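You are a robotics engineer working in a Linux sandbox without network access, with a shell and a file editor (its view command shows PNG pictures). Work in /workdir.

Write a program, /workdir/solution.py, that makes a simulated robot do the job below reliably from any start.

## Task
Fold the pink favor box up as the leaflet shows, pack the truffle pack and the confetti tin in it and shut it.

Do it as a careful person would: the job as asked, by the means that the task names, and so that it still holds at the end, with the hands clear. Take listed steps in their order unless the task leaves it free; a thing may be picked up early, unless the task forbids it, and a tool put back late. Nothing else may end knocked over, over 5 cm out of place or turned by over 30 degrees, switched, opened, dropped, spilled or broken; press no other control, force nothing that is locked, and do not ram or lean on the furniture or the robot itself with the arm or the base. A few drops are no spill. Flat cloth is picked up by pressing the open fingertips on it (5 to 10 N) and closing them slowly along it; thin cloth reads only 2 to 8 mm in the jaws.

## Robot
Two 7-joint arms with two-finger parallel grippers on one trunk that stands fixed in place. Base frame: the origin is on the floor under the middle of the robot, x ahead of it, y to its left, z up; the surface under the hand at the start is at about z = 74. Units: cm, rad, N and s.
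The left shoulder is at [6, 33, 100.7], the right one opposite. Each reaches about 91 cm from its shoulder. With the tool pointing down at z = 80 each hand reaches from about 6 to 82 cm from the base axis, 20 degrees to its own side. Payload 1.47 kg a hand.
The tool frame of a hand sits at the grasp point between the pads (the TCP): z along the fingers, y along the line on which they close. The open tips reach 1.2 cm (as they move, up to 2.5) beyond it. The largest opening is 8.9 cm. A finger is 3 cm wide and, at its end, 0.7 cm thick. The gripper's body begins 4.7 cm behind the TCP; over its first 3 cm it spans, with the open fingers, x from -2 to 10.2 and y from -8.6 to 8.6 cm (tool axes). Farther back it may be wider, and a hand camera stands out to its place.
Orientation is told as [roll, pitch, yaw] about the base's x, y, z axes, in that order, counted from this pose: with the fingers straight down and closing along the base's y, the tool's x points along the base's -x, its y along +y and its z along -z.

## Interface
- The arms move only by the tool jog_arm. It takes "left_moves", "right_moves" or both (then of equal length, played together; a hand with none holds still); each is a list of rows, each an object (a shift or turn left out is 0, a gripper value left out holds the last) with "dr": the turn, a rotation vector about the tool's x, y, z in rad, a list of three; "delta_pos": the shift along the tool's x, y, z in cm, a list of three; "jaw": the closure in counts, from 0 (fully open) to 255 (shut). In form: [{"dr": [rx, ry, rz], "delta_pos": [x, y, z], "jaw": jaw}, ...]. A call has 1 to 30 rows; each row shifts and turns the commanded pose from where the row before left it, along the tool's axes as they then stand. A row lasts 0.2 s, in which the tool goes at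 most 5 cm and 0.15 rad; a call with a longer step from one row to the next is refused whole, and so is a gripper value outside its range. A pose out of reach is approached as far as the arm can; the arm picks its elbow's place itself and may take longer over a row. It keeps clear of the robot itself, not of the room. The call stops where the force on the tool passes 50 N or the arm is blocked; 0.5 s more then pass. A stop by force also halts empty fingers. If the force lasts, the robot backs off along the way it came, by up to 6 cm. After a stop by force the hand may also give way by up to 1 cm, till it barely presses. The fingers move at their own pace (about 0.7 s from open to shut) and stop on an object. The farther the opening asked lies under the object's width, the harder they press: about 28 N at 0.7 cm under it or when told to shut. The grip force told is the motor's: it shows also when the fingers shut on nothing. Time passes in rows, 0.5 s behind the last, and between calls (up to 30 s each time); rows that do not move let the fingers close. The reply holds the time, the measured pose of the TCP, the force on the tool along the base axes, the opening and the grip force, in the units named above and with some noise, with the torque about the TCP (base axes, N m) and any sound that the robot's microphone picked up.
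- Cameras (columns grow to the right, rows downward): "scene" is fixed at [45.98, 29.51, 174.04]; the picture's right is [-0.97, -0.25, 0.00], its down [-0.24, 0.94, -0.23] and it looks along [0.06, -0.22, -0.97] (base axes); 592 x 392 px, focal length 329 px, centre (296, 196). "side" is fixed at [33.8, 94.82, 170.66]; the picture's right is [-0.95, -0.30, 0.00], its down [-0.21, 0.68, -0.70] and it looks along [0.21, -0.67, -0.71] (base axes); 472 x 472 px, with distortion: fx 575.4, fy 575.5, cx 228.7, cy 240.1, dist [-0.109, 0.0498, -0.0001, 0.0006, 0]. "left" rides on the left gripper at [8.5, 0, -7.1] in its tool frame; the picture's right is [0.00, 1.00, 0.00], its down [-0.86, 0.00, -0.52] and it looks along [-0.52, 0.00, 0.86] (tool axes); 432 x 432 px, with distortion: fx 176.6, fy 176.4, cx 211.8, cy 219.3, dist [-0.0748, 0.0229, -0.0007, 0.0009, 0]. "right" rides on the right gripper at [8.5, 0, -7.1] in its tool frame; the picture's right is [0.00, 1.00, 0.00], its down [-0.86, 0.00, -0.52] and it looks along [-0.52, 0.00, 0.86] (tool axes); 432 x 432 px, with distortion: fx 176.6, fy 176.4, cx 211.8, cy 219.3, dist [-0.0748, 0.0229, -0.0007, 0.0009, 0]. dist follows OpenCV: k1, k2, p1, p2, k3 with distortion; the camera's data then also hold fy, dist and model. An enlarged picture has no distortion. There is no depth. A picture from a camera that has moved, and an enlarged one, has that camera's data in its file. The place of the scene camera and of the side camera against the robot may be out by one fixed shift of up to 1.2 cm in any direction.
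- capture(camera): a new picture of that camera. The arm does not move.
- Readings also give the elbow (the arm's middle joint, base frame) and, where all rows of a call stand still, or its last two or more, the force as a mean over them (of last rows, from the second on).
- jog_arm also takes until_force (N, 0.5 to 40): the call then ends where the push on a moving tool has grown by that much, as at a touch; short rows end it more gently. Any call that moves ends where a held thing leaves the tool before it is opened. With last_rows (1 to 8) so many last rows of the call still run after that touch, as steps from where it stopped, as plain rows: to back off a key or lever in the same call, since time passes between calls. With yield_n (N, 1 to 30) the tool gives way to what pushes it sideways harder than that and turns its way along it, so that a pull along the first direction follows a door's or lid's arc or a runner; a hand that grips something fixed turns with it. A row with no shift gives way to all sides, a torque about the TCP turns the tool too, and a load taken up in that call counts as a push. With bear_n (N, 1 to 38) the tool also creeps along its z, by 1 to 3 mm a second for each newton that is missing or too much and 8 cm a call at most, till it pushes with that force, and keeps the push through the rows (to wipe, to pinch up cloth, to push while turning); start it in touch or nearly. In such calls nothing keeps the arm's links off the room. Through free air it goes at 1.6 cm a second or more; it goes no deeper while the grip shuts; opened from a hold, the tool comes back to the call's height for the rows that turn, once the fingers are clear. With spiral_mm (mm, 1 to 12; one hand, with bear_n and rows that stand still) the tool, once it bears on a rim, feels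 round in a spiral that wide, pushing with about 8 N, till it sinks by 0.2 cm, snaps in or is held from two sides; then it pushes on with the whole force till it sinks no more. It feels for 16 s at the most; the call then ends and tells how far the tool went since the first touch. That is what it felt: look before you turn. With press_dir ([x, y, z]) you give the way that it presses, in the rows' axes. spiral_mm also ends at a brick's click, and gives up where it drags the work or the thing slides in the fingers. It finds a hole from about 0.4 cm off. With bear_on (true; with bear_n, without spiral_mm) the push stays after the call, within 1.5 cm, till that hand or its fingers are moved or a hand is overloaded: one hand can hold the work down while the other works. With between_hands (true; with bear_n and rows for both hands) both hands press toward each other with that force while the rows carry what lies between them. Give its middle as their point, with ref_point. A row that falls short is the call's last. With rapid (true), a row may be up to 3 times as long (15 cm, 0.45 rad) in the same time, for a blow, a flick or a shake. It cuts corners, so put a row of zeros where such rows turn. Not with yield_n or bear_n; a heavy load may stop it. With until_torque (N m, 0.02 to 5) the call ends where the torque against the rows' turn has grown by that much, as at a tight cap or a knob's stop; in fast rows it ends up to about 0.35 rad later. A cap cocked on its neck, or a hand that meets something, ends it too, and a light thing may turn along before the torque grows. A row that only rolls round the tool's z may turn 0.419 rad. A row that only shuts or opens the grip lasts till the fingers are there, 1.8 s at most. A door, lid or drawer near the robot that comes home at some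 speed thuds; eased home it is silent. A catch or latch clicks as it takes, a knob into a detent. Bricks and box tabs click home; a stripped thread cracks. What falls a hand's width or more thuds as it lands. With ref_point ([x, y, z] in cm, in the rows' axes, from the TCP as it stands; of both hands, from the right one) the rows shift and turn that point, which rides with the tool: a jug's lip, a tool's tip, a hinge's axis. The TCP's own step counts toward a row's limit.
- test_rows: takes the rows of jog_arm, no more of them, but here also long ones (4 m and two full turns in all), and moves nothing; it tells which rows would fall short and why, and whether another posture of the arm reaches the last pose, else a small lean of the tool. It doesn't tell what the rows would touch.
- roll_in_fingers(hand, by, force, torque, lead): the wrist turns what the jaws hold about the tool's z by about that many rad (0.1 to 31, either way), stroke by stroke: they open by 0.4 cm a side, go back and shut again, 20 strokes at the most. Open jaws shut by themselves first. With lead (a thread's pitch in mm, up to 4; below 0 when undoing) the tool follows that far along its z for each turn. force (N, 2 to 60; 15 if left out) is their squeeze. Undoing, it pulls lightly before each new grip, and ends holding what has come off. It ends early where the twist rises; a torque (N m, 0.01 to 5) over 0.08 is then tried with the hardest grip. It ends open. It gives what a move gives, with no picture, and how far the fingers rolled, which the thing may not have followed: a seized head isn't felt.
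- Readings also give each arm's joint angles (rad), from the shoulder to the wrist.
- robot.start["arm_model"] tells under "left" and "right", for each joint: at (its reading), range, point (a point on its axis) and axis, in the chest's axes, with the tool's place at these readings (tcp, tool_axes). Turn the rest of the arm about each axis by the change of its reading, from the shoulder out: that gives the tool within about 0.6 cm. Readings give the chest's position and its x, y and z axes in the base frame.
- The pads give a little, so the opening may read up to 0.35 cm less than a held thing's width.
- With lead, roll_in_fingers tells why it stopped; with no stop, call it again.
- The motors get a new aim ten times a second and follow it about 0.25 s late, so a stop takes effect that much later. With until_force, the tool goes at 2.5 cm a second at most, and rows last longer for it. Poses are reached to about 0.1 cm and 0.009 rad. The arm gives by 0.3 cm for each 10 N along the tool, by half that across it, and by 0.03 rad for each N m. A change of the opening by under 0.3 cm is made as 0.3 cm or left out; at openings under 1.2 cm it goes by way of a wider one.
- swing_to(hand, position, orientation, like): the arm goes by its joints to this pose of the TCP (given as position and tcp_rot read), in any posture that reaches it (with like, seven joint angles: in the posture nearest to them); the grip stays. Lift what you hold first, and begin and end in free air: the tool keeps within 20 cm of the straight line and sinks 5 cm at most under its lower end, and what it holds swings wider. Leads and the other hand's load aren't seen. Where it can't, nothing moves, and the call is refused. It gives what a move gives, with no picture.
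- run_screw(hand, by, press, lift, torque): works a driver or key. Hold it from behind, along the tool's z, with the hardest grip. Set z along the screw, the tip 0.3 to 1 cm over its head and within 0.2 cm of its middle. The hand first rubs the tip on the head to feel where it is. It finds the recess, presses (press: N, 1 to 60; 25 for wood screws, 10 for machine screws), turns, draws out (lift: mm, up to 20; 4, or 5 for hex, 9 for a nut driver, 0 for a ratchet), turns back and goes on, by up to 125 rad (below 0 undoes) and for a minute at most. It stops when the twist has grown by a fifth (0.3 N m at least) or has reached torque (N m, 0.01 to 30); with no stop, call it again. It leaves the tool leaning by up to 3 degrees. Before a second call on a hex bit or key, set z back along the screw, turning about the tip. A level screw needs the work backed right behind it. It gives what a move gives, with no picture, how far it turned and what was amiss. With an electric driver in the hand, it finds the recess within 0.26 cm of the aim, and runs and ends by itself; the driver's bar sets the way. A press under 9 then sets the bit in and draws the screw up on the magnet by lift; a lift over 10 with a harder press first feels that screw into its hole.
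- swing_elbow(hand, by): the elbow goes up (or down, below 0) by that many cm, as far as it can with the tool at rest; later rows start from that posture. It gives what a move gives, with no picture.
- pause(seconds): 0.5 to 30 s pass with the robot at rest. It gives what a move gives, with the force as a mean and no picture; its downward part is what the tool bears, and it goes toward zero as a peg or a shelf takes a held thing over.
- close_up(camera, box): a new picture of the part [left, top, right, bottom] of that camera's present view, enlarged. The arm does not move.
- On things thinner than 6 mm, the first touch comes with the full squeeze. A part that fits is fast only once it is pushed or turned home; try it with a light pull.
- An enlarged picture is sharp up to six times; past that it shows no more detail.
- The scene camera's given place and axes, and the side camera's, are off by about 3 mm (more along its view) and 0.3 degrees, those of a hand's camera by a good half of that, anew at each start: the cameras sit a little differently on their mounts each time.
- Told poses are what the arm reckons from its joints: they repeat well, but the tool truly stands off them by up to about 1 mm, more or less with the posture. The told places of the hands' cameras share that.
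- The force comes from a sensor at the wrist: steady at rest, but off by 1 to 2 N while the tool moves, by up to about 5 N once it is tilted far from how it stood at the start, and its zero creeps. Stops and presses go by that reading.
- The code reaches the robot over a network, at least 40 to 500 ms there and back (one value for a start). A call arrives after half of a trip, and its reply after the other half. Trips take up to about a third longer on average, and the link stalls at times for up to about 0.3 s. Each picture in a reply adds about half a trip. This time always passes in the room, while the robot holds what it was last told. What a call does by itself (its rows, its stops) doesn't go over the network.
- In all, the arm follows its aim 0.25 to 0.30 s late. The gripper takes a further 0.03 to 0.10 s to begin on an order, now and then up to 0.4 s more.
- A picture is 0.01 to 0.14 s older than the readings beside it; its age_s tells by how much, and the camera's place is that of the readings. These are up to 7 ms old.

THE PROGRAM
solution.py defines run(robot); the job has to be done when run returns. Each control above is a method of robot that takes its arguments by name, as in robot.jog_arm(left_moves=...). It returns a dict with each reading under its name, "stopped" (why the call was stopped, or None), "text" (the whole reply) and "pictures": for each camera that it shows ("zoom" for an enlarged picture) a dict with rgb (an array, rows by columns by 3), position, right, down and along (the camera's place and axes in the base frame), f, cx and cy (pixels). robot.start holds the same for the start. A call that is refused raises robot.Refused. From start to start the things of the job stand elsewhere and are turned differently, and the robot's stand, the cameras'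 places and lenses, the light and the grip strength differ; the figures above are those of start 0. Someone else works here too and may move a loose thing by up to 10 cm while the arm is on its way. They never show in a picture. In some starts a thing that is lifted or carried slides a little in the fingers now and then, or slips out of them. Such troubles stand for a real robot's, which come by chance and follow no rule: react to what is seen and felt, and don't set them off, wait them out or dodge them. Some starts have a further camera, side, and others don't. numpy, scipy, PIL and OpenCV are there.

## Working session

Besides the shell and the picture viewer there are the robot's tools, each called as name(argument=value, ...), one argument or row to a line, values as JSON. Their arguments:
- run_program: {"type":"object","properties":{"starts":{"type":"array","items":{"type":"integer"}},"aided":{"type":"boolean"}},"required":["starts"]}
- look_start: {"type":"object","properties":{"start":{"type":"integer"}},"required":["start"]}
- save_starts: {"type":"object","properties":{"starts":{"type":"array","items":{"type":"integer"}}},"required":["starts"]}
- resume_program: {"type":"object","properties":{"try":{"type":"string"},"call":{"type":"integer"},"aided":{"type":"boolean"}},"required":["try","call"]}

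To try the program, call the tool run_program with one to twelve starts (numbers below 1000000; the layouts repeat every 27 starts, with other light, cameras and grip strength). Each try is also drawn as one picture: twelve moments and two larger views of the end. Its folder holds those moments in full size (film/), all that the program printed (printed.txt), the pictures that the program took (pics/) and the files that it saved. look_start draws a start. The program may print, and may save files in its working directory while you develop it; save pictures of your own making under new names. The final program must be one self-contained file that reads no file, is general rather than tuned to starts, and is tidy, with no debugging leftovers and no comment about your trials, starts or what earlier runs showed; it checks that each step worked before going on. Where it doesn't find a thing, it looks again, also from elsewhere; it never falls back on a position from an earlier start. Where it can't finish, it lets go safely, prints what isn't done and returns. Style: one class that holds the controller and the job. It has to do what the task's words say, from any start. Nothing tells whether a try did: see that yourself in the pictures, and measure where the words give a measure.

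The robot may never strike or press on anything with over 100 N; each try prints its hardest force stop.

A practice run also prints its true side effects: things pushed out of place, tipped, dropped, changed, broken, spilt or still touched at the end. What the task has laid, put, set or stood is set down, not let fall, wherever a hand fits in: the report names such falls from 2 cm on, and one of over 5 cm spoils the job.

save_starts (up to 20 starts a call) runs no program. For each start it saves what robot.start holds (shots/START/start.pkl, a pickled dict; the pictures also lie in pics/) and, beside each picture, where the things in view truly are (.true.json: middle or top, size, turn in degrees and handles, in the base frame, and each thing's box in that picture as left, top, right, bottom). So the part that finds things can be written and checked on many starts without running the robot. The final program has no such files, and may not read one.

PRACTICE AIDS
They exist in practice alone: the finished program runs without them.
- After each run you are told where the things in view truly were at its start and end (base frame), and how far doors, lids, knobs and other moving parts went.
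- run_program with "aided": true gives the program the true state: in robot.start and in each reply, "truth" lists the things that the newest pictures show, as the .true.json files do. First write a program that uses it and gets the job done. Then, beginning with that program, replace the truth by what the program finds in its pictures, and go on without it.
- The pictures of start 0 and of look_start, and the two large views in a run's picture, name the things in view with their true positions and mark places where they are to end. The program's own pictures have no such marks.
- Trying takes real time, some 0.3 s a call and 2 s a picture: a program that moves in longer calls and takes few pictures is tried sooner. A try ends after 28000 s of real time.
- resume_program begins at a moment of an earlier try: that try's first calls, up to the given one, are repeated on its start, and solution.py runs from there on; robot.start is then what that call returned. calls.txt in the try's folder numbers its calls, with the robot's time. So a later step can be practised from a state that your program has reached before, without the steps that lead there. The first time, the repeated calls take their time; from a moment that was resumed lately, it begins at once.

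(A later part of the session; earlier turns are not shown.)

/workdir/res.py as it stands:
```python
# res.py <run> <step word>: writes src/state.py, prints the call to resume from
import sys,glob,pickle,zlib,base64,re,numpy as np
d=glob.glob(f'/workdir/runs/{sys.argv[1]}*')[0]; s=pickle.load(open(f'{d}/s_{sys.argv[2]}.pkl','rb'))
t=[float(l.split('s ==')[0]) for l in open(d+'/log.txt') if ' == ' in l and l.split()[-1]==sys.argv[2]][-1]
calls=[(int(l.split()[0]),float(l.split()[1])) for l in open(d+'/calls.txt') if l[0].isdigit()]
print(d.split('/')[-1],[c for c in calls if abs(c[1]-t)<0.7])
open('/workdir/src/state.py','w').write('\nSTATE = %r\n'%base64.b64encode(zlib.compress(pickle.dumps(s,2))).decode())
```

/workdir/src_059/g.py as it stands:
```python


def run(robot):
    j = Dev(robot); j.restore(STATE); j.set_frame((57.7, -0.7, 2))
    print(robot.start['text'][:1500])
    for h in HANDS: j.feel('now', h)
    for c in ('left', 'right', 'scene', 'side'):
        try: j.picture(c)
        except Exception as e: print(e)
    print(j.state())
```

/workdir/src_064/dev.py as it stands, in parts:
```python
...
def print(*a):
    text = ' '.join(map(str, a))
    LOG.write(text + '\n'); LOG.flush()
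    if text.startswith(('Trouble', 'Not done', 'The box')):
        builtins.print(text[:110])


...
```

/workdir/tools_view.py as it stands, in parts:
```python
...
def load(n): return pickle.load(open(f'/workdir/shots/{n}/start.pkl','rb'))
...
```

View /workdir/runs/064_start11/film.png

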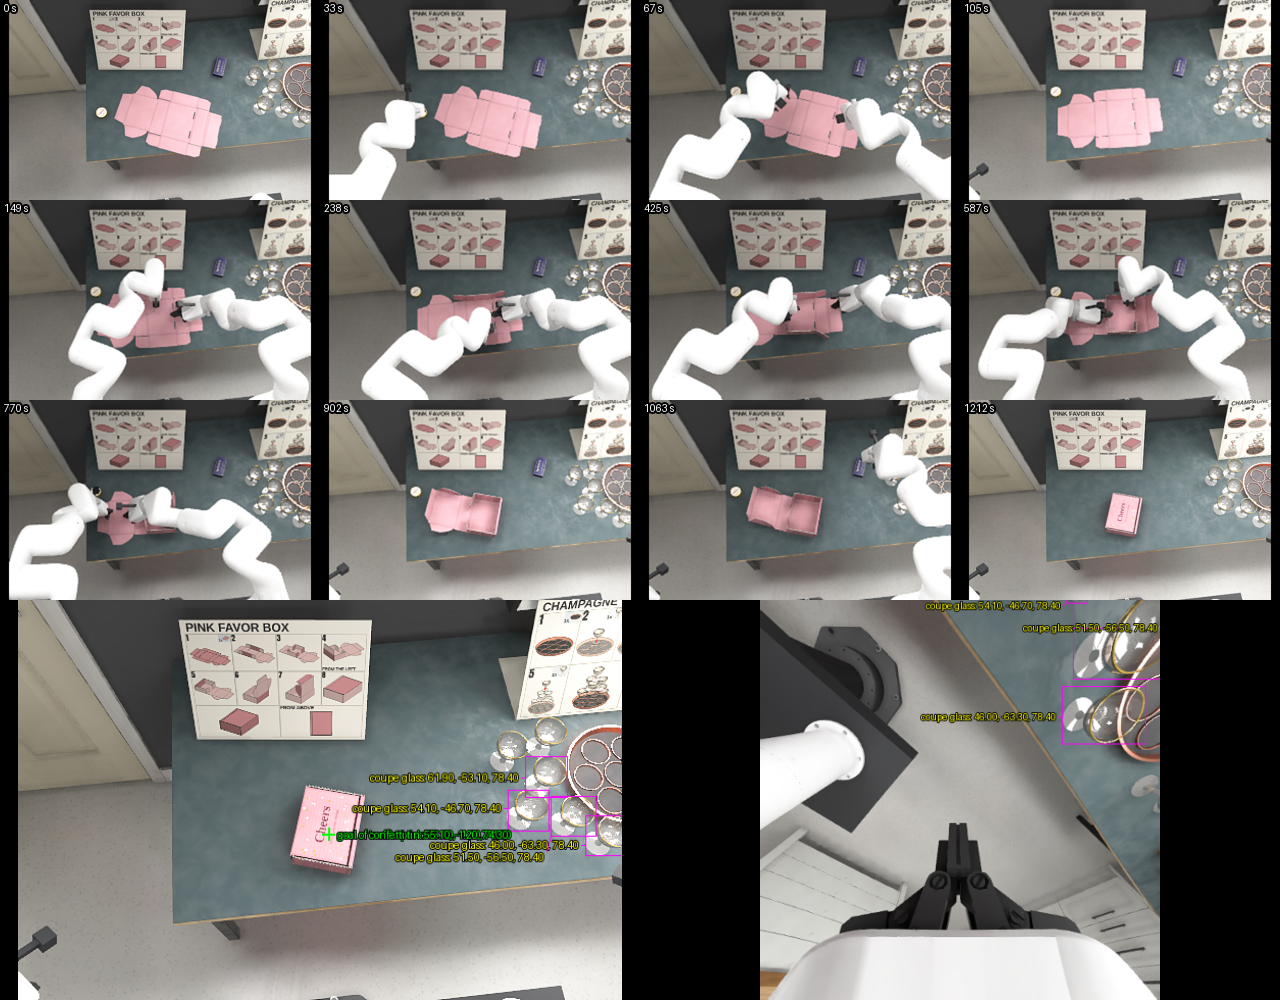

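```bash
cd /workdir && awk '$1>850 && $1<903' runs/064_start11/joints.txt | cut -c1-230; awk '$2>868 && $2<890' runs/064_start11/calls.txt | cut -c1-260
```

```text
850.1 swing<travel<look<locate<locate<crease [[0.218,-0.11,0.143,2.246,-0.051,0.838,0.326],[0.459,0.843,0.3,1.593,0.7,0.38,-1.508],[0.4,-0.3,-0.2],[-0.5,-1.1,24.9]]
851.2 wait<look<locate<locate<crease<fold_lid [[0.218,-0.11,0.143,2.246,-0.049,0.84,0.328],[0.459,0.843,0.3,1.593,0.7,0.38,-1.508],[0.4,-0.3,-0.3],[-0.3,-0.9,24.9]]
853.9 swing<travel<hook<crease<fold_lid [[0.258,-0.283,0.052,2.414,-0.023,0.871,1.826],[0.459,0.843,0.3,1.593,0.7,0.38,-1.508],[0.4,-0.4,-0.3],[0.0,-0.7,24.7]]
855.1 swing<travel<hook<crease<fold_lid [[0.258,-0.281,0.052,2.412,-0.023,0.873,1.824],[0.459,0.843,0.3,1.593,0.7,0.379,-1.508],[0.3,-0.2,-0.4],[-0.5,-1.1,25.0]]
856.8 hook<crease<fold_lid [[0.237,0.14,0.058,2.587,-0.136,0.281,1.923],[0.459,0.843,0.3,1.593,0.7,0.379,-1.508],[0.4,-0.4,0.1],[-0.4,-1.0,25.2]]
859.0 hook<crease<fold_lid [[0.232,0.183,0.054,2.55,-0.134,0.281,1.913],[0.459,0.843,0.3,1.593,0.7,0.379,-1.508],[-4.6,0.0,7.9],[-0.2,-0.8,24.8]]
859.8 steer<hook<crease<fold_lid [[0.232,0.185,0.054,2.548,-0.133,0.284,1.911],[0.459,0.843,0.3,1.593,0.7,0.379,-1.508],[-5.2,-0.5,4.8],[-0.1,-0.6,24.6]]
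860.6 steer<hook<crease<fold_lid [[0.232,0.185,0.054,2.548,-0.133,0.283,1.913],[0.459,0.843,0.3,1.593,0.7,0.379,-1.508],[-5.2,-0.8,2.9],[-0.2,-0.9,24.9]]
861.4 steer<hook<crease<fold_lid [[0.232,0.185,0.056,2.546,-0.131,0.286,1.909],[0.459,0.843,0.3,1.593,0.7,0.379,-1.508],[-6.2,-0.7,3.5],[-0.2,-0.8,24.8]]
862.2 steer<hook<crease<fold_lid [[0.232,0.185,0.056,2.546,-0.131,0.286,1.909],[0.459,0.843,0.3,1.593,0.7,0.379,-1.508],[-6.2,-0.6,3.5],[-0.1,-0.6,24.7]]
863.0 steer<hook<crease<fold_lid [[0.23,0.187,0.058,2.543,-0.129,0.291,1.906],[0.459,0.843,0.3,1.593,0.7,0.379,-1.508],[-7.6,-0.3,4.4],[0.1,-0.6,24.7]]
863.8 steer<hook<crease<fold_lid [[0.23,0.187,0.058,2.541,-0.129,0.291,1.906],[0.459,0.843,0.3,1.593,0.7,0.379,-1.508],[-7.4,-0.6,2.9],[-0.1,-0.7,24.9]]
865.2 hook<crease<fold_lid [[0.23,0.176,0.058,2.545,-0.126,0.298,1.906],[0.459,0.843,0.3,1.593,0.7,0.379,-1.508],[-6.2,-1.3,-0.9],[-0.3,-0.9,25.0]]
866.6 hook<crease<fold_lid [[0.227,0.14,0.065,2.532,-0.106,0.347,1.888],[0.459,0.843,0.3,1.593,0.7,0.379,-1.508],[-6.4,-1.1,-1.2],[-0.3,-1.0,25.0]]
867.7 hook<crease<fold_lid [[0.234,0.103,0.063,2.587,-0.119,0.316,1.908],[0.459,0.843,0.3,1.593,0.7,0.379,-1.508],[0.4,-0.4,-0.2],[-0.3,-0.7,24.7]]
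868.5 hook<crease<fold_lid [[0.237,0.14,0.054,2.587,-0.134,0.279,1.92],[0.459,0.843,0.3,1.593,0.7,0.379,-1.508],[0.2,-0.6,-0.1],[-0.4,-0.9,24.8]]
870.7 hook<crease<fold_lid [[0.234,0.185,0.054,2.548,-0.133,0.283,1.911],[0.459,0.843,0.3,1.593,0.7,0.379,-1.508],[-4.9,-0.4,8.3],[0.0,-0.4,24.5]]
871.5 steer<hook<crease<fold_lid [[0.236,0.183,0.052,2.552,-0.136,0.278,1.916],[0.459,0.843,0.3,1.593,0.7,0.379,-1.508],[-2.8,-1.1,3.5],[-0.2,-0.7,24.9]]
872.3 steer<hook<crease<fold_lid [[0.236,0.183,0.052,2.552,-0.136,0.278,1.916],[0.459,0.843,0.3,1.593,0.7,0.379,-1.508],[-3.7,-1.2,3.8],[-0.1,-0.5,24.7]]
873.1 steer<hook<crease<fold_lid [[0.236,0.183,0.052,2.552,-0.136,0.279,1.915],[0.459,0.843,0.3,1.593,0.7,0.379,-1.508],[-3.6,-1.4,1.6],[0.0,-0.5,24.4]]
873.9 steer<hook<crease<fold_lid [[0.234,0.185,0.052,2.548,-0.134,0.283,1.913],[0.459,0.843,0.3,1.593,0.7,0.379,-1.508],[-5.1,-0.9,4.5],[-0.1,-0.5,24.7]]
874.7 steer<hook<crease<fold_lid [[0.236,0.183,0.052,2.55,-0.134,0.279,1.915],[0.459,0.843,0.3,1.593,0.7,0.379,-1.508],[-3.9,-1.3,2.2],[-0.2,-0.5,24.8]]
876.4 hook<crease<fold_lid [[0.234,0.171,0.054,2.55,-0.129,0.291,1.909],[0.459,0.843,0.3,1.593,0.7,0.379,-1.508],[-3.5,-1.6,-0.8],[-0.4,-0.8,24.9]]
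877.8 hook<crease<fold_lid [[0.229,0.136,0.061,2.538,-0.108,0.339,1.89],[0.459,0.843,0.3,1.593,0.7,0.379,-1.508],[-3.5,-1.2,-2.4],[-0.2,-0.7,24.9]]
879.4 hook<crease<fold_lid [[0.225,0.119,0.063,2.51,-0.098,0.386,1.876],[0.459,0.843,0.3,1.593,0.7,0.379,-1.508],[-3.6,0.2,-0.9],[-0.1,-0.6,24.6]]
882.2 crease<fold_lid [[-0.159,0.197,0.229,2.426,0.965,0.585,0.771],[0.456,0.843,0.291,1.592,0.698,0.368,-1.51],[-5.8,3.8,2.0],[8.0,-3.2,22.8]]
883.8 crease<fold_lid [[-0.166,-0.01,0.227,2.534,0.929,0.665,0.841],[0.456,0.843,0.291,1.592,0.698,0.368,-1.51],[0.2,-0.6,-0.2],[8.2,-3.1,22.5]]
885.6 crease<fold_lid [[-0.169,0.162,0.22,2.485,0.827,0.689,0.853],[0.456,0.843,0.291,1.592,0.698,0.368,-1.51],[0.3,-0.9,-0.5],[7.8,-3.3,22.9]]
888.5 crease<fold_lid [[-0.138,0.204,0.22,2.36,0.824,0.646,0.934],[0.452,0.838,0.288,1.597,0.691,0.363,-1.506],[-0.3,0.2,0.1],[0.8,0.2,1.8]]
890.2 let_go<retreat [[-0.175,0.086,0.178,2.363,0.749,0.773,0.977],[0.452,0.84,0.288,1.595,0.691,0.363,-1.506],[0.3,-0.3,-0.3],[0.1,-0.6,3.2]]
891.4 rise<let_go<retreat [[-0.188,-0.101,0.152,2.272,0.634,1.019,1.152],[0.452,0.84,0.288,1.595,0.691,0.363,-1.506],[0.0,-0.6,-0.7],[0.1,-0.9,3.3]]
895.0 swing<travel<stand_by<retreat [[-0.483,-0.792,-0.236,2.522,-0.171,1.4,-1.407],[0.452,0.84,0.288,1.595,0.691,0.363,-1.508],[0.2,-0.6,-0.3],[0.3,-0.5,3.6]]
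896.9 unhold<let_go<retreat [[-0.483,-0.794,-0.234,2.522,-0.171,1.401,-1.405],[0.473,0.84,0.276,1.574,0.668,0.428,-1.459],[0.2,-0.7,-0.3],[0.2,0.0,-0.1]]
897.9 unhold<let_go<retreat [[-0.483,-0.794,-0.234,2.522,-0.171,1.401,-1.405],[0.475,0.827,0.272,1.578,0.665,0.436,-1.449],[0.2,-0.7,-0.4],[0.4,0.0,-0.2]]
899.4 rise<unhold<let_go<retreat [[-0.483,-0.792,-0.234,2.522,-0.171,1.401,-1.405],[0.492,0.599,0.218,1.569,0.567,0.646,-1.258],[0.2,-0.6,-0.5],[0.2,0.2,0.1]]
902.0 swing<travel<stand_by<retreat [[-0.483,-0.792,-0.234,2.522,-0.171,1.4,-1.405],[-0.487,-0.794,-0.236,2.52,-0.168,1.401,-1.41],[0.3,-0.4,-0.5],[0.0,0.0,-0.1]]
459 868.5 s jog_arm
460 870.7 s jog_arm
461 871.5 s jog_arm
462 872.3 s jog_arm
463 873.1 s jog_arm
464 873.9 s jog_arm
465 874.7 s jog_arm
466 876.4 s jog_arm
467 877.8 s jog_arm
468 879.4 s jog_arm
469 882.2 s jog_arm
470 883.8 s jog_arm
471 885.6 s jog_arm
472 888.5 s jog_arm
```

```bash
cd /workdir && python3 res.py 064_start11 flap; cat src/g.py; python3 - <<'E'
import pickle
for i in (34,35,36,37,38):
    m=pickle.load(open(f'runs/064_start11/m{i:03d}.pkl','rb')); b=m['truth']['pink favor box']; print(i,m['t'],b['centre'],b['yaw'],b['tilt'],m['box'])
E
ls runs/064_start11 | head -80 | tr '\n' ' '; ls -la --time-style=full-iso runs/064_start*/film.png
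```

```text
064_start11 [(479, 902.0)]


def run(robot):
    j = Dev(robot); j.restore(STATE); j.folds.update(flap=66, **{'far wing': 90})
    for h in HANDS:
        j.width[h] = j.opening(h); j.feel('now', h)
    j.touch[j.fore] = j.shifted(j.fore, 0.9 * UP)
    for hand in (j.aft, j.fore):
        j.retreat(hand)
        j.feel('after', hand); print(j.reading[hand + '_joint angles'])
    j.stand_by(j.aft); j.picture('scene'); print(j.state())
34 833.6 [55.8, -0.1, 74.9] -4.0 6 [55.8315554  -0.19749985 -3.96611834]
35 851.2 [55.8, -0.1, 74.9] -4.0 6 [55.8315554  -0.19749985 -3.96611834]
36 906.6 [54.9, -1.4, 74.1] -17.0 0 [55.83085737 -0.19284573 -3.95039484]
37 928.6 [55.0, -1.3, 75.3] -17.0 10 [ 54.86096141  -1.4567699  -16.50375366]
38 998.9 [54.9, -1.3, 75.3] -17.0 10 [ 54.95190896  -1.37961805 -17.02432834]
calls.txt film film.png joints.txt log.txt m001.pkl m002.pkl m003.pkl m004.pkl m005.pkl m006.pkl m007.pkl m008.pkl m009.pkl m010.pkl m011.pkl m012.pkl m013.pkl m014.pkl m015.pkl m016.pkl m017.pkl m018.pkl m019.pkl m020.pkl m021.pkl m022.pkl m023.pkl m024.pkl m025.pkl m026.pkl m027.pkl m028.pkl m029.pkl m030.pkl m031.pkl m032.pkl m033.pkl m034.pkl m035.pkl m036.pkl m037.pkl m038.pkl m039.pkl m040.pkl m041.pkl m042.pkl m043.pkl m044.pkl m045.pkl m046.pkl m047.pkl m048.pkl m049.pkl m050.pkl m051.pkl m052.pkl m053.pkl pics printed.txt s_ears.pkl s_flap.pkl s_out.pkl s_pack.pkl s_shutting.pkl s_sides.pkl s_tabs.pkl s_tin.pkl s_wall.pkl solution.py -rw-r--r-- 1 agent agent 1428906 1970-01-01 00:00:00.000000000 +0000 runs/064_start10/film.png
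-rw-r--r-- 1 agent agent 1478000 1970-01-01 00:00:00.000000000 +0000 runs/064_start11/film.png
-rw-r--r-- 1 agent agent 1518292 1970-01-01 00:00:00.000000000 +0000 runs/064_start14/film.png
-rw-r--r-- 1 agent agent 1559969 1970-01-01 00:00:00.000000000 +0000 runs/064_start3/film.png
-rw-r--r-- 1 agent agent 1512511 1970-01-01 00:00:00.000000000 +0000 runs/064_start5/film.png
-rw-r--r-- 1 agent agent 1493412 1970-01-01 00:00:00.000000000 +0000 runs/064_start7/film.png
```

```bash
cd /workdir && cat > hk.py <<'E'
# forces on the working hand in the last hook moves and the four crease moves after them
import sys,glob,json
for d in sorted(sum((glob.glob(f'runs/{r}*') for r in sys.argv[1:]),[])):
    try: L=[l.split(' ',2) for l in open(d+'/joints.txt')]
    except Exception: continue
    print(d)
    for i in range(len(L)-5):
        if L[i][1].startswith('hook<crease') and L[i+1][1].startswith('crease'):
            v=[json.loads(L[k][2]) for k in range(i-1,i+5)]
            if len(v[0])<4: continue
            h=2 if abs(v[0][2][2])<abs(v[0][3][2]) else 3
            print('  ',L[i][0],L[i][1][12:22],' '.join(str(x[h]).replace(' ','') for x in v),'holder',v[1][5-h],v[3][5-h])
E
python3 hk.py 064
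```

```text
runs/064_start10
   181.1 fold_sides [5.7,-1.4,-0.8] [4.9,-0.9,0.3] [0.7,-0.5,-0.8] [0.0,-0.1,-0.1] [0.1,-0.4,-0.2] [5.4,1.5,3.1] holder [-0.6, -0.1, 24.8] [-0.5, -0.1, 24.4]
   267.3 fold_sides [-3.5,-0.6,-1.9] [-2.6,-0.6,-1.9] [-0.8,-0.2,-0.6] [0.0,0.2,-0.1] [-0.2,0.0,-0.1] [-6.5,2.5,7.8] holder [0.3, -0.7, 24.1] [0.8, -0.1, 23.7]
   745.9 fold_lid [2.5,4.8,-1.5] [0.6,4.6,-0.5] [0.7,1.2,-1.6] [0.4,0.4,-0.5] [0.6,0.6,0.0] [0.0,3.0,1.6] holder [-0.5, -1.3, 24.3] [-0.4, -1.1, 24.3]
   799.1 fold_lid [5.6,-0.3,-1.2] [4.9,-0.1,-0.3] [1.2,0.4,-1.4] [0.5,0.4,-0.5] [0.3,0.4,-0.2] [2.5,-0.2,1.6] holder [-0.5, -2.0, 24.6] [-0.2, -2.1, 24.7]
   856.8 fold_lid [-3.9,-0.5,-2.1] [-3.2,-0.2,-1.3] [-0.5,-0.1,-1.4] [0.3,0.2,-0.7] [0.3,0.2,-0.6] [-0.8,-0.3,1.9] holder [-0.1, -2.1, 24.5] [-0.1, -1.7, 24.4]
runs/064_start11
   169.7 fold_sides [6.8,-1.4,-1.1] [5.2,-1.1,-0.4] [1.1,-0.3,-1.1] [0.3,-0.3,-0.4] [0.5,-0.3,-0.3] [4.5,2.8,5.3] holder [-1.6, -0.3, 26.3] [-1.7, -0.4, 26.4]
   250.4 fold_sides [-4.0,-0.2,-2.0] [-5.1,0.7,0.2] [-0.5,0.3,-1.1] [0.2,-0.3,-0.5] [0.0,-0.3,-0.5] [-4.2,0.4,3.3] holder [-0.4, -0.2, 25.4] [2.5, -2.0, 24.7]
   774.9 fold_lid [2.4,4.5,-2.2] [1.7,4.8,0.0] [0.5,0.5,-1.9] [0.4,-0.3,-0.8] [0.5,-0.3,-0.5] [1.1,2.5,0.7] holder [-0.6, -1.2, 25.0] [-0.3, -1.0, 25.0]
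   822.5 fold_lid [7.0,-1.0,-0.8] [5.5,-1.1,0.4] [1.2,-1.1,-1.0] [0.3,-0.5,-0.6] [0.2,-0.2,-0.1] [2.4,-0.4,1.3] holder [-0.3, -0.9, 24.9] [-0.3, -1.0, 24.7]
   879.4 fold_lid [-3.5,-1.2,-2.4] [-3.6,0.2,-0.9] [-5.8,3.8,2.0] [0.2,-0.6,-0.2] [0.3,-0.9,-0.5] [-0.3,0.2,0.1] holder [-0.1, -0.6, 24.6] [8.2, -3.1, 22.5]
   987.8 fold_lid [0.3,-0.7,0.0] [-1.3,-1.1,-0.6] [-0.4,-0.3,-0.8] [0.0,-0.4,-0.5] [0.4,-0.6,-0.2] [0.0,-1.1,2.4] holder [0.8, 0.9, 24.1] [0.8, 0.8, 24.0]
runs/064_start14
   178.3 fold_sides [6.3,-0.6,-0.5] [5.4,-0.4,0.6] [1.5,-0.6,-0.8] [0.5,-0.2,-0.5] [0.3,-0.1,0.1] [3.6,2.8,5.5] holder [-2.3, -0.2, 24.2] [-3.1, -0.6, 24.4]
   258.0 fold_sides [-3.2,-1.3,-2.1] [-4.4,-0.3,-0.4] [-0.8,-0.2,-0.5] [-0.3,-0.1,0.0] [0.0,-0.2,0.4] [-3.8,0.1,2.8] holder [-1.5, 0.2, 23.5] [2.9, -1.9, 22.5]
   793.8 fold_lid [2.3,3.8,-2.2] [2.8,2.9,-2.0] [1.8,-0.6,-2.9] [1.5,-1.4,-1.8] [1.7,-1.0,-1.5] [1.1,1.6,-1.4] holder [1.2, 2.3, 23.4] [0.9, 2.0, 23.6]
   847.0 fold_lid [6.5,-0.7,-0.8] [5.4,0.0,0.4] [1.9,-1.0,-1.4] [1.2,-0.3,-1.0] [1.3,-1.0,-0.9] [3.3,0.1,1.3] holder [0.7, 1.5, 24.4] [-0.7, 0.4, 24.8]
   907.9 fold_lid [-3.2,-0.6,-2.7] [-4.3,-1.1,-0.4] [0.6,-1.2,-2.5] [1.3,-1.0,-1.5] [1.3,-0.8,-1.1] [0.1,-1.3,0.6] holder [-0.1, 1.1, 24.1] [-0.4, 0.7, 24.5]
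runs/064_start3
   145.9 fold_sides [6.0,-1.2,-1.0] [4.9,-0.7,-0.2] [1.3,0.1,-0.8] [0.4,0.3,-0.3] [0.3,0.3,0.0] [3.5,3.7,5.8] holder [-2.3, -0.3, 25.7] [-2.3, -0.1, 24.8]
   229.5 fold_sides [-3.8,-0.5,-1.0] [-2.8,-0.9,-0.8] [-0.5,0.4,-0.1] [0.2,0.3,0.2] [0.4,0.1,0.3] [-8.8,2.6,7.8] holder [-1.1, -0.1, 24.2] [-0.6, 0.0, 24.0]
   692.8 fold_lid [1.3,5.4,-1.1] [-0.7,6.1,0.8] [-1.0,0.8,-1.9] [-0.7,-0.4,-1.2] [0.0,0.0,-0.4] [-0.8,2.7,1.0] holder [-2.0, -1.0, 24.1] [-1.9, -1.9, 24.2]
   745.0 fold_lid [5.5,-0.7,-0.7] [4.7,-0.6,0.2] [0.9,0.8,-1.1] [0.4,0.1,-0.6] [-0.2,0.1,-0.2] [2.8,-0.6,0.5] holder [-1.9, -1.6, 24.2] [-1.8, -1.8, 24.0]
   799.3 fold_lid [-3.7,1.3,-1.3] [-3.1,1.2,-0.7] [-1.3,0.1,-0.2] [-0.4,-0.1,-0.5] [-0.1,-0.1,-0.7] [-0.9,-0.3,2.1] holder [-2.0, -1.2, 24.2] [-2.2, -1.4, 24.3]
runs/064_start5
   192.9 fold_sides [5.8,-0.8,-1.5] [5.1,-0.2,-0.1] [0.7,0.4,-1.2] [-0.4,0.1,-0.8] [-0.5,0.0,-0.6] [4.0,3.1,5.3] holder [-2.5, -0.9, 26.6] [-3.0, -1.2, 27.1]
   289.7 fold_sides [-2.8,-0.5,-2.3] [-4.4,1.5,-0.4] [-0.9,0.6,-1.0] [-0.1,0.7,-0.2] [0.1,0.6,-0.1] [-5.1,2.8,6.0] holder [-0.6, -0.4, 26.0] [2.3, -1.9, 25.0]
   938.2 fold_lid [2.5,5.0,-1.8] [1.8,5.5,0.2] [0.0,-0.2,-3.2] [-0.4,-0.8,-2.1] [-0.5,-0.5,-1.2] [-1.1,2.2,-1.1] holder [0.3, -0.5, 24.4] [0.2, -0.5, 24.2]
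   1005.3 fold_lid [5.8,-0.2,-1.0] [4.5,-0.2,0.0] [0.3,-0.8,-1.7] [-0.5,-0.3,-1.1] [-0.4,0.0,-1.1] [1.5,-0.6,1.2] holder [0.0, -0.8, 24.3] [0.1, -0.7, 24.0]
   1080.3 fold_lid [-2.7,-0.9,-2.3] [-3.8,-0.7,-0.8] [-1.6,-0.9,-2.7] [-0.4,-0.5,-1.3] [-0.5,-0.7,-1.2] [-0.7,-1.7,1.4] holder [0.4, -0.5, 24.0] [0.6, -0.7, 23.8]
runs/064_start7
   179.7 fold_sides [6.6,0.0,-0.7] [5.0,0.5,0.6] [1.0,0.0,-0.6] [0.0,0.3,-0.2] [0.4,0.3,0.5] [3.9,2.6,5.3] holder [-4.4, -1.3, 24.4] [-4.4, -1.5, 24.4]
   261.0 fold_sides [-4.1,-0.7,-1.7] [-4.6,0.3,-0.1] [-1.1,0.8,0.2] [-0.6,0.2,0.4] [-0.3,0.6,0.1] [-5.0,0.7,5.1] holder [-2.4, -0.6, 23.0] [-0.1, -1.4, 22.2]
   803.4 fold_lid [2.0,5.4,0.0] [1.8,4.3,0.3] [2.3,0.1,-0.5] [1.9,-0.4,0.3] [2.1,-0.2,0.6] [1.6,2.6,1.0] holder [-2.2, 0.2, 24.6] [-1.4, 1.2, 23.5]
   856.7 fold_lid [4.8,-0.2,-1.1] [4.9,-0.4,0.2] [2.2,0.5,-0.9] [1.4,-0.5,-0.1] [1.9,0.4,0.5] [3.3,0.2,2.0] holder [-2.0, 0.0, 24.5] [-1.9, 0.8, 24.3]
   919.4 fold_lid [-4.0,0.1,-0.2] [-0.1,0.2,0.9] [1.5,-0.2,0.8] [1.0,-0.4,0.6] [1.5,0.0,0.3] [1.2,-0.4,0.9] holder [-1.7, 1.0, 24.2] [-1.8, 1.0, 23.8]
   976.5 fold_lid [-2.8,-0.4,-1.2] [-2.4,0.7,-0.5] [0.7,-0.2,0.2] [1.5,-0.3,0.6] [1.7,0.0,0.5] [0.5,-0.5,3.3] holder [-1.6, 1.1, 23.9] [-1.5, 1.4, 23.4]
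```

```bash
cd /workdir && cat clear.py; cat sing.py; cat edit.py
```

```text
import runpy, sys, pickle, numpy as np, subprocess, inspect
from scipy.spatial import cKDTree, ConvexHull
src=''.join(open(f'src/{n}.py').read() for n in ('head','arm','sight','room','job'))
exec(src)
start=pickle.load(open('shots/0/start.pkl','rb'))
def boxpts(x0,x1,y0,y1,b0,b1,s=0.5):
    g=np.stack(np.meshgrid(*[np.linspace(a,b,int((b-a)/s)+2) for a,b in ((x0,x1),(y0,y1),(-b1,-b0))]),-1).reshape(-1,3)
    lo,hi=g.min(0),g.max(0)
    return g[(np.isclose(g,lo)|np.isclose(g,hi)).any(1)]
def cloud(w):
    pts=[];tr=tip_reach(w)
    for b in np.arange(0,7,0.5):
        out=np.interp(b,(0,0.5,4.5,6,7.2),(0.7+w/2,1.3+w/2,4.2+w/2,4.2+w/2,5.1))
        for s in(-1,1):
            for y in np.linspace(w/2,out,6):
                for x in (-1.7,0,1.7): pts.append((x,s*y,tr-b))
    t0=tip_reach(0)
    P=[np.array(pts),boxpts(-2.5,3.8,-5.1,5.1,7.2,10)+(0,0,t0),boxpts(-5.5,10.7,-2.2,2.2,9,12.5)+(0,0,t0)]
    P.append(np.array([(4.7*np.cos(a),4.7*np.sin(a),t0-b) for a in np.linspace(0,6.28,40) for b in np.arange(10,31,0.7)]))
    lab=np.concatenate([[n]*len(p) for n,p in zip(('finger','body','camera','wrist'),P)])
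    return np.concatenate(P),lab
class R:
    start=start
    Refused=KeyError
class Fake(BoxPacker):
    def check(self):
        C={}
        for h in HANDS:
            p,l=cloud(self.width[h]); C[h]=(p@self.aim[h][1].T+self.aim[h][0],l)
        d,i=cKDTree(C[self.fore][0]).query(C[self.aft][0],distance_upper_bound=8)
        k=d.argmin()
        if d[k]<self.worst[0]: self.worst=(d[k],'fore '+C[self.fore][1][i[k]],'aft '+C[self.aft][1][k],self.aimed_tip(self.fore).round(1),self.aimed_tip(self.aft).round(1))
    def move(self,paths,step=4,twist=.14,carrying=False,**o):
        self.worst=(8,)
        paths={h:p if isinstance(p,list) else [p] for h,p in paths.items()}
        for i in range(max(map(len,paths.values()))):
            old={h:self.shifted(h) for h in paths}
            for t in (0.33,0.66,1):
                for h,p in paths.items():
                    (p0,r0,w0),(p1,r1,w1)=old[h],p[min(i,len(p)-1)]
                    self.aim[h]=p0+t*(p1-p0),r0@Rot.from_rotvec(t*Rot.from_matrix(r0.T@r1).as_rotvec()).as_matrix(); self.width[h]=w0+t*(w1-w0)
                self.check()
        if self.worst[0]<LIM:
            st=inspect.stack(); print('  %.1f'%self.worst[0],*self.worst[1:],' < '.join(f'{f.function}:{f.lineno}' for f in st[1:3]))
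        return o.get('until_force')==3
    def travel(self,hand,w):
        self.rise(hand)
        position, rotation, width = w
        tips = position[2] + rotation[2, 2] * tip_reach(width) - self.table
        p1=position + UP * max(self.travel_height() - tips, 0.0); p0,r0=self.aim[hand]; self.worst=(8,)
        for t in np.linspace(0,1,12):
            self.aim[hand]=p0+t*(p1-p0),r0@Rot.from_rotvec(t*Rot.from_matrix(r0.T@rotation).as_rotvec()).as_matrix(); self.check()
        self.width[hand]=width; self.check()
        if self.worst[0]<LIM:
            st=inspect.stack(); print('  %.1f'%self.worst[0],*self.worst[1:],'travel',' < '.join(f'{f.function}:{f.lineno}' for f in st[1:3]))
    def wait(self,s): pass
    def steer(self,*a,**k): self.pushed=True
    def insist(self,*a): pass
    def picture(self,c): pass
    def opening(self,h): return 0.8
    def force(self,h):
        return np.zeros(3)
    def lack(self): return np.zeros(3)
    def locate(self,hand,loose=(),above=(0,4),height=30,lean=10):
        self.look(hand,above,height,lean=lean)
        for n in loose:
            if self.folds[n]>40: self.folds[n]=90.
    def is_shut(self,h): return True
LIM=float(sys.argv[1]) if len(sys.argv)>1 else 3
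for pose in ((57,0,0),(52.3,0,0)):
    j=Fake(R); j.edge=40 if pose[0]>55 else 42.5; j.set_frame(pose); j.clicks=2
    print('=====',pose)
    for t,s in j.steps():
        if t.startswith(('lay','pack')): continue
        print(t); s()
import sys,re
s=open('clear.py').read()
s=s[:s.index("LIM=float")]
exec(s)
LIM=-1
rec={}
class F2(Fake):
    def check(self):
        st=inspect.stack()
        key=' < '.join(f'{f.function}:{f.lineno}' for f in st[2:5] if f.function!='<module>')
        if st[1].function=='travel': return
        for h in HANDS:
            if getattr(self,'last',{}).get(h) is self.aim[h]: continue
            self.last={**getattr(self,'last',{}),h:self.aim[h]}
            q=self.posture(h,*self.aim[h]); e=np.linalg.norm(self.linkage(h,q)[0]-self.aim[h][0])
            if abs(q[5])<Q6 or e>0.2 or abs(q[6])>2.9 or q[3]<0.55:
                k=(key,h[0],int(np.sign(self.aimed_tip(h)[0])))
                if k not in rec or abs(q[5])<abs(rec[k][0][5]): rec[k]=(q,e,self.aimed_tip(h))
Q6=float(sys.argv[1])
for x,y,edge in eval(sys.argv[2]):
    rec.clear()
    j=F2(R); j.edge=edge; j.set_frame((x,y,0)); j.clicks=2
    for t,s in j.steps():
        if t.startswith(('lay','pack')): continue
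        s()
    print('=====',x,y)
    for k,(q,e,t) in rec.items(): print(k[1],k[0],q.round(2),'%.1f'%e,t.round(1))
def sub(path, pairs):
    s=open(path).read()
    for old,new in pairs:
        if isinstance(old,tuple):
            a=s.index(old[0]); b=s.index(old[1],a) if old[1] else len(s); s=s[:a]+new+s[b:]
        else:
            assert s.count(old)==1,(s.count(old),old); s=s.replace(old,new)
    open(path,'w').write(s)
```

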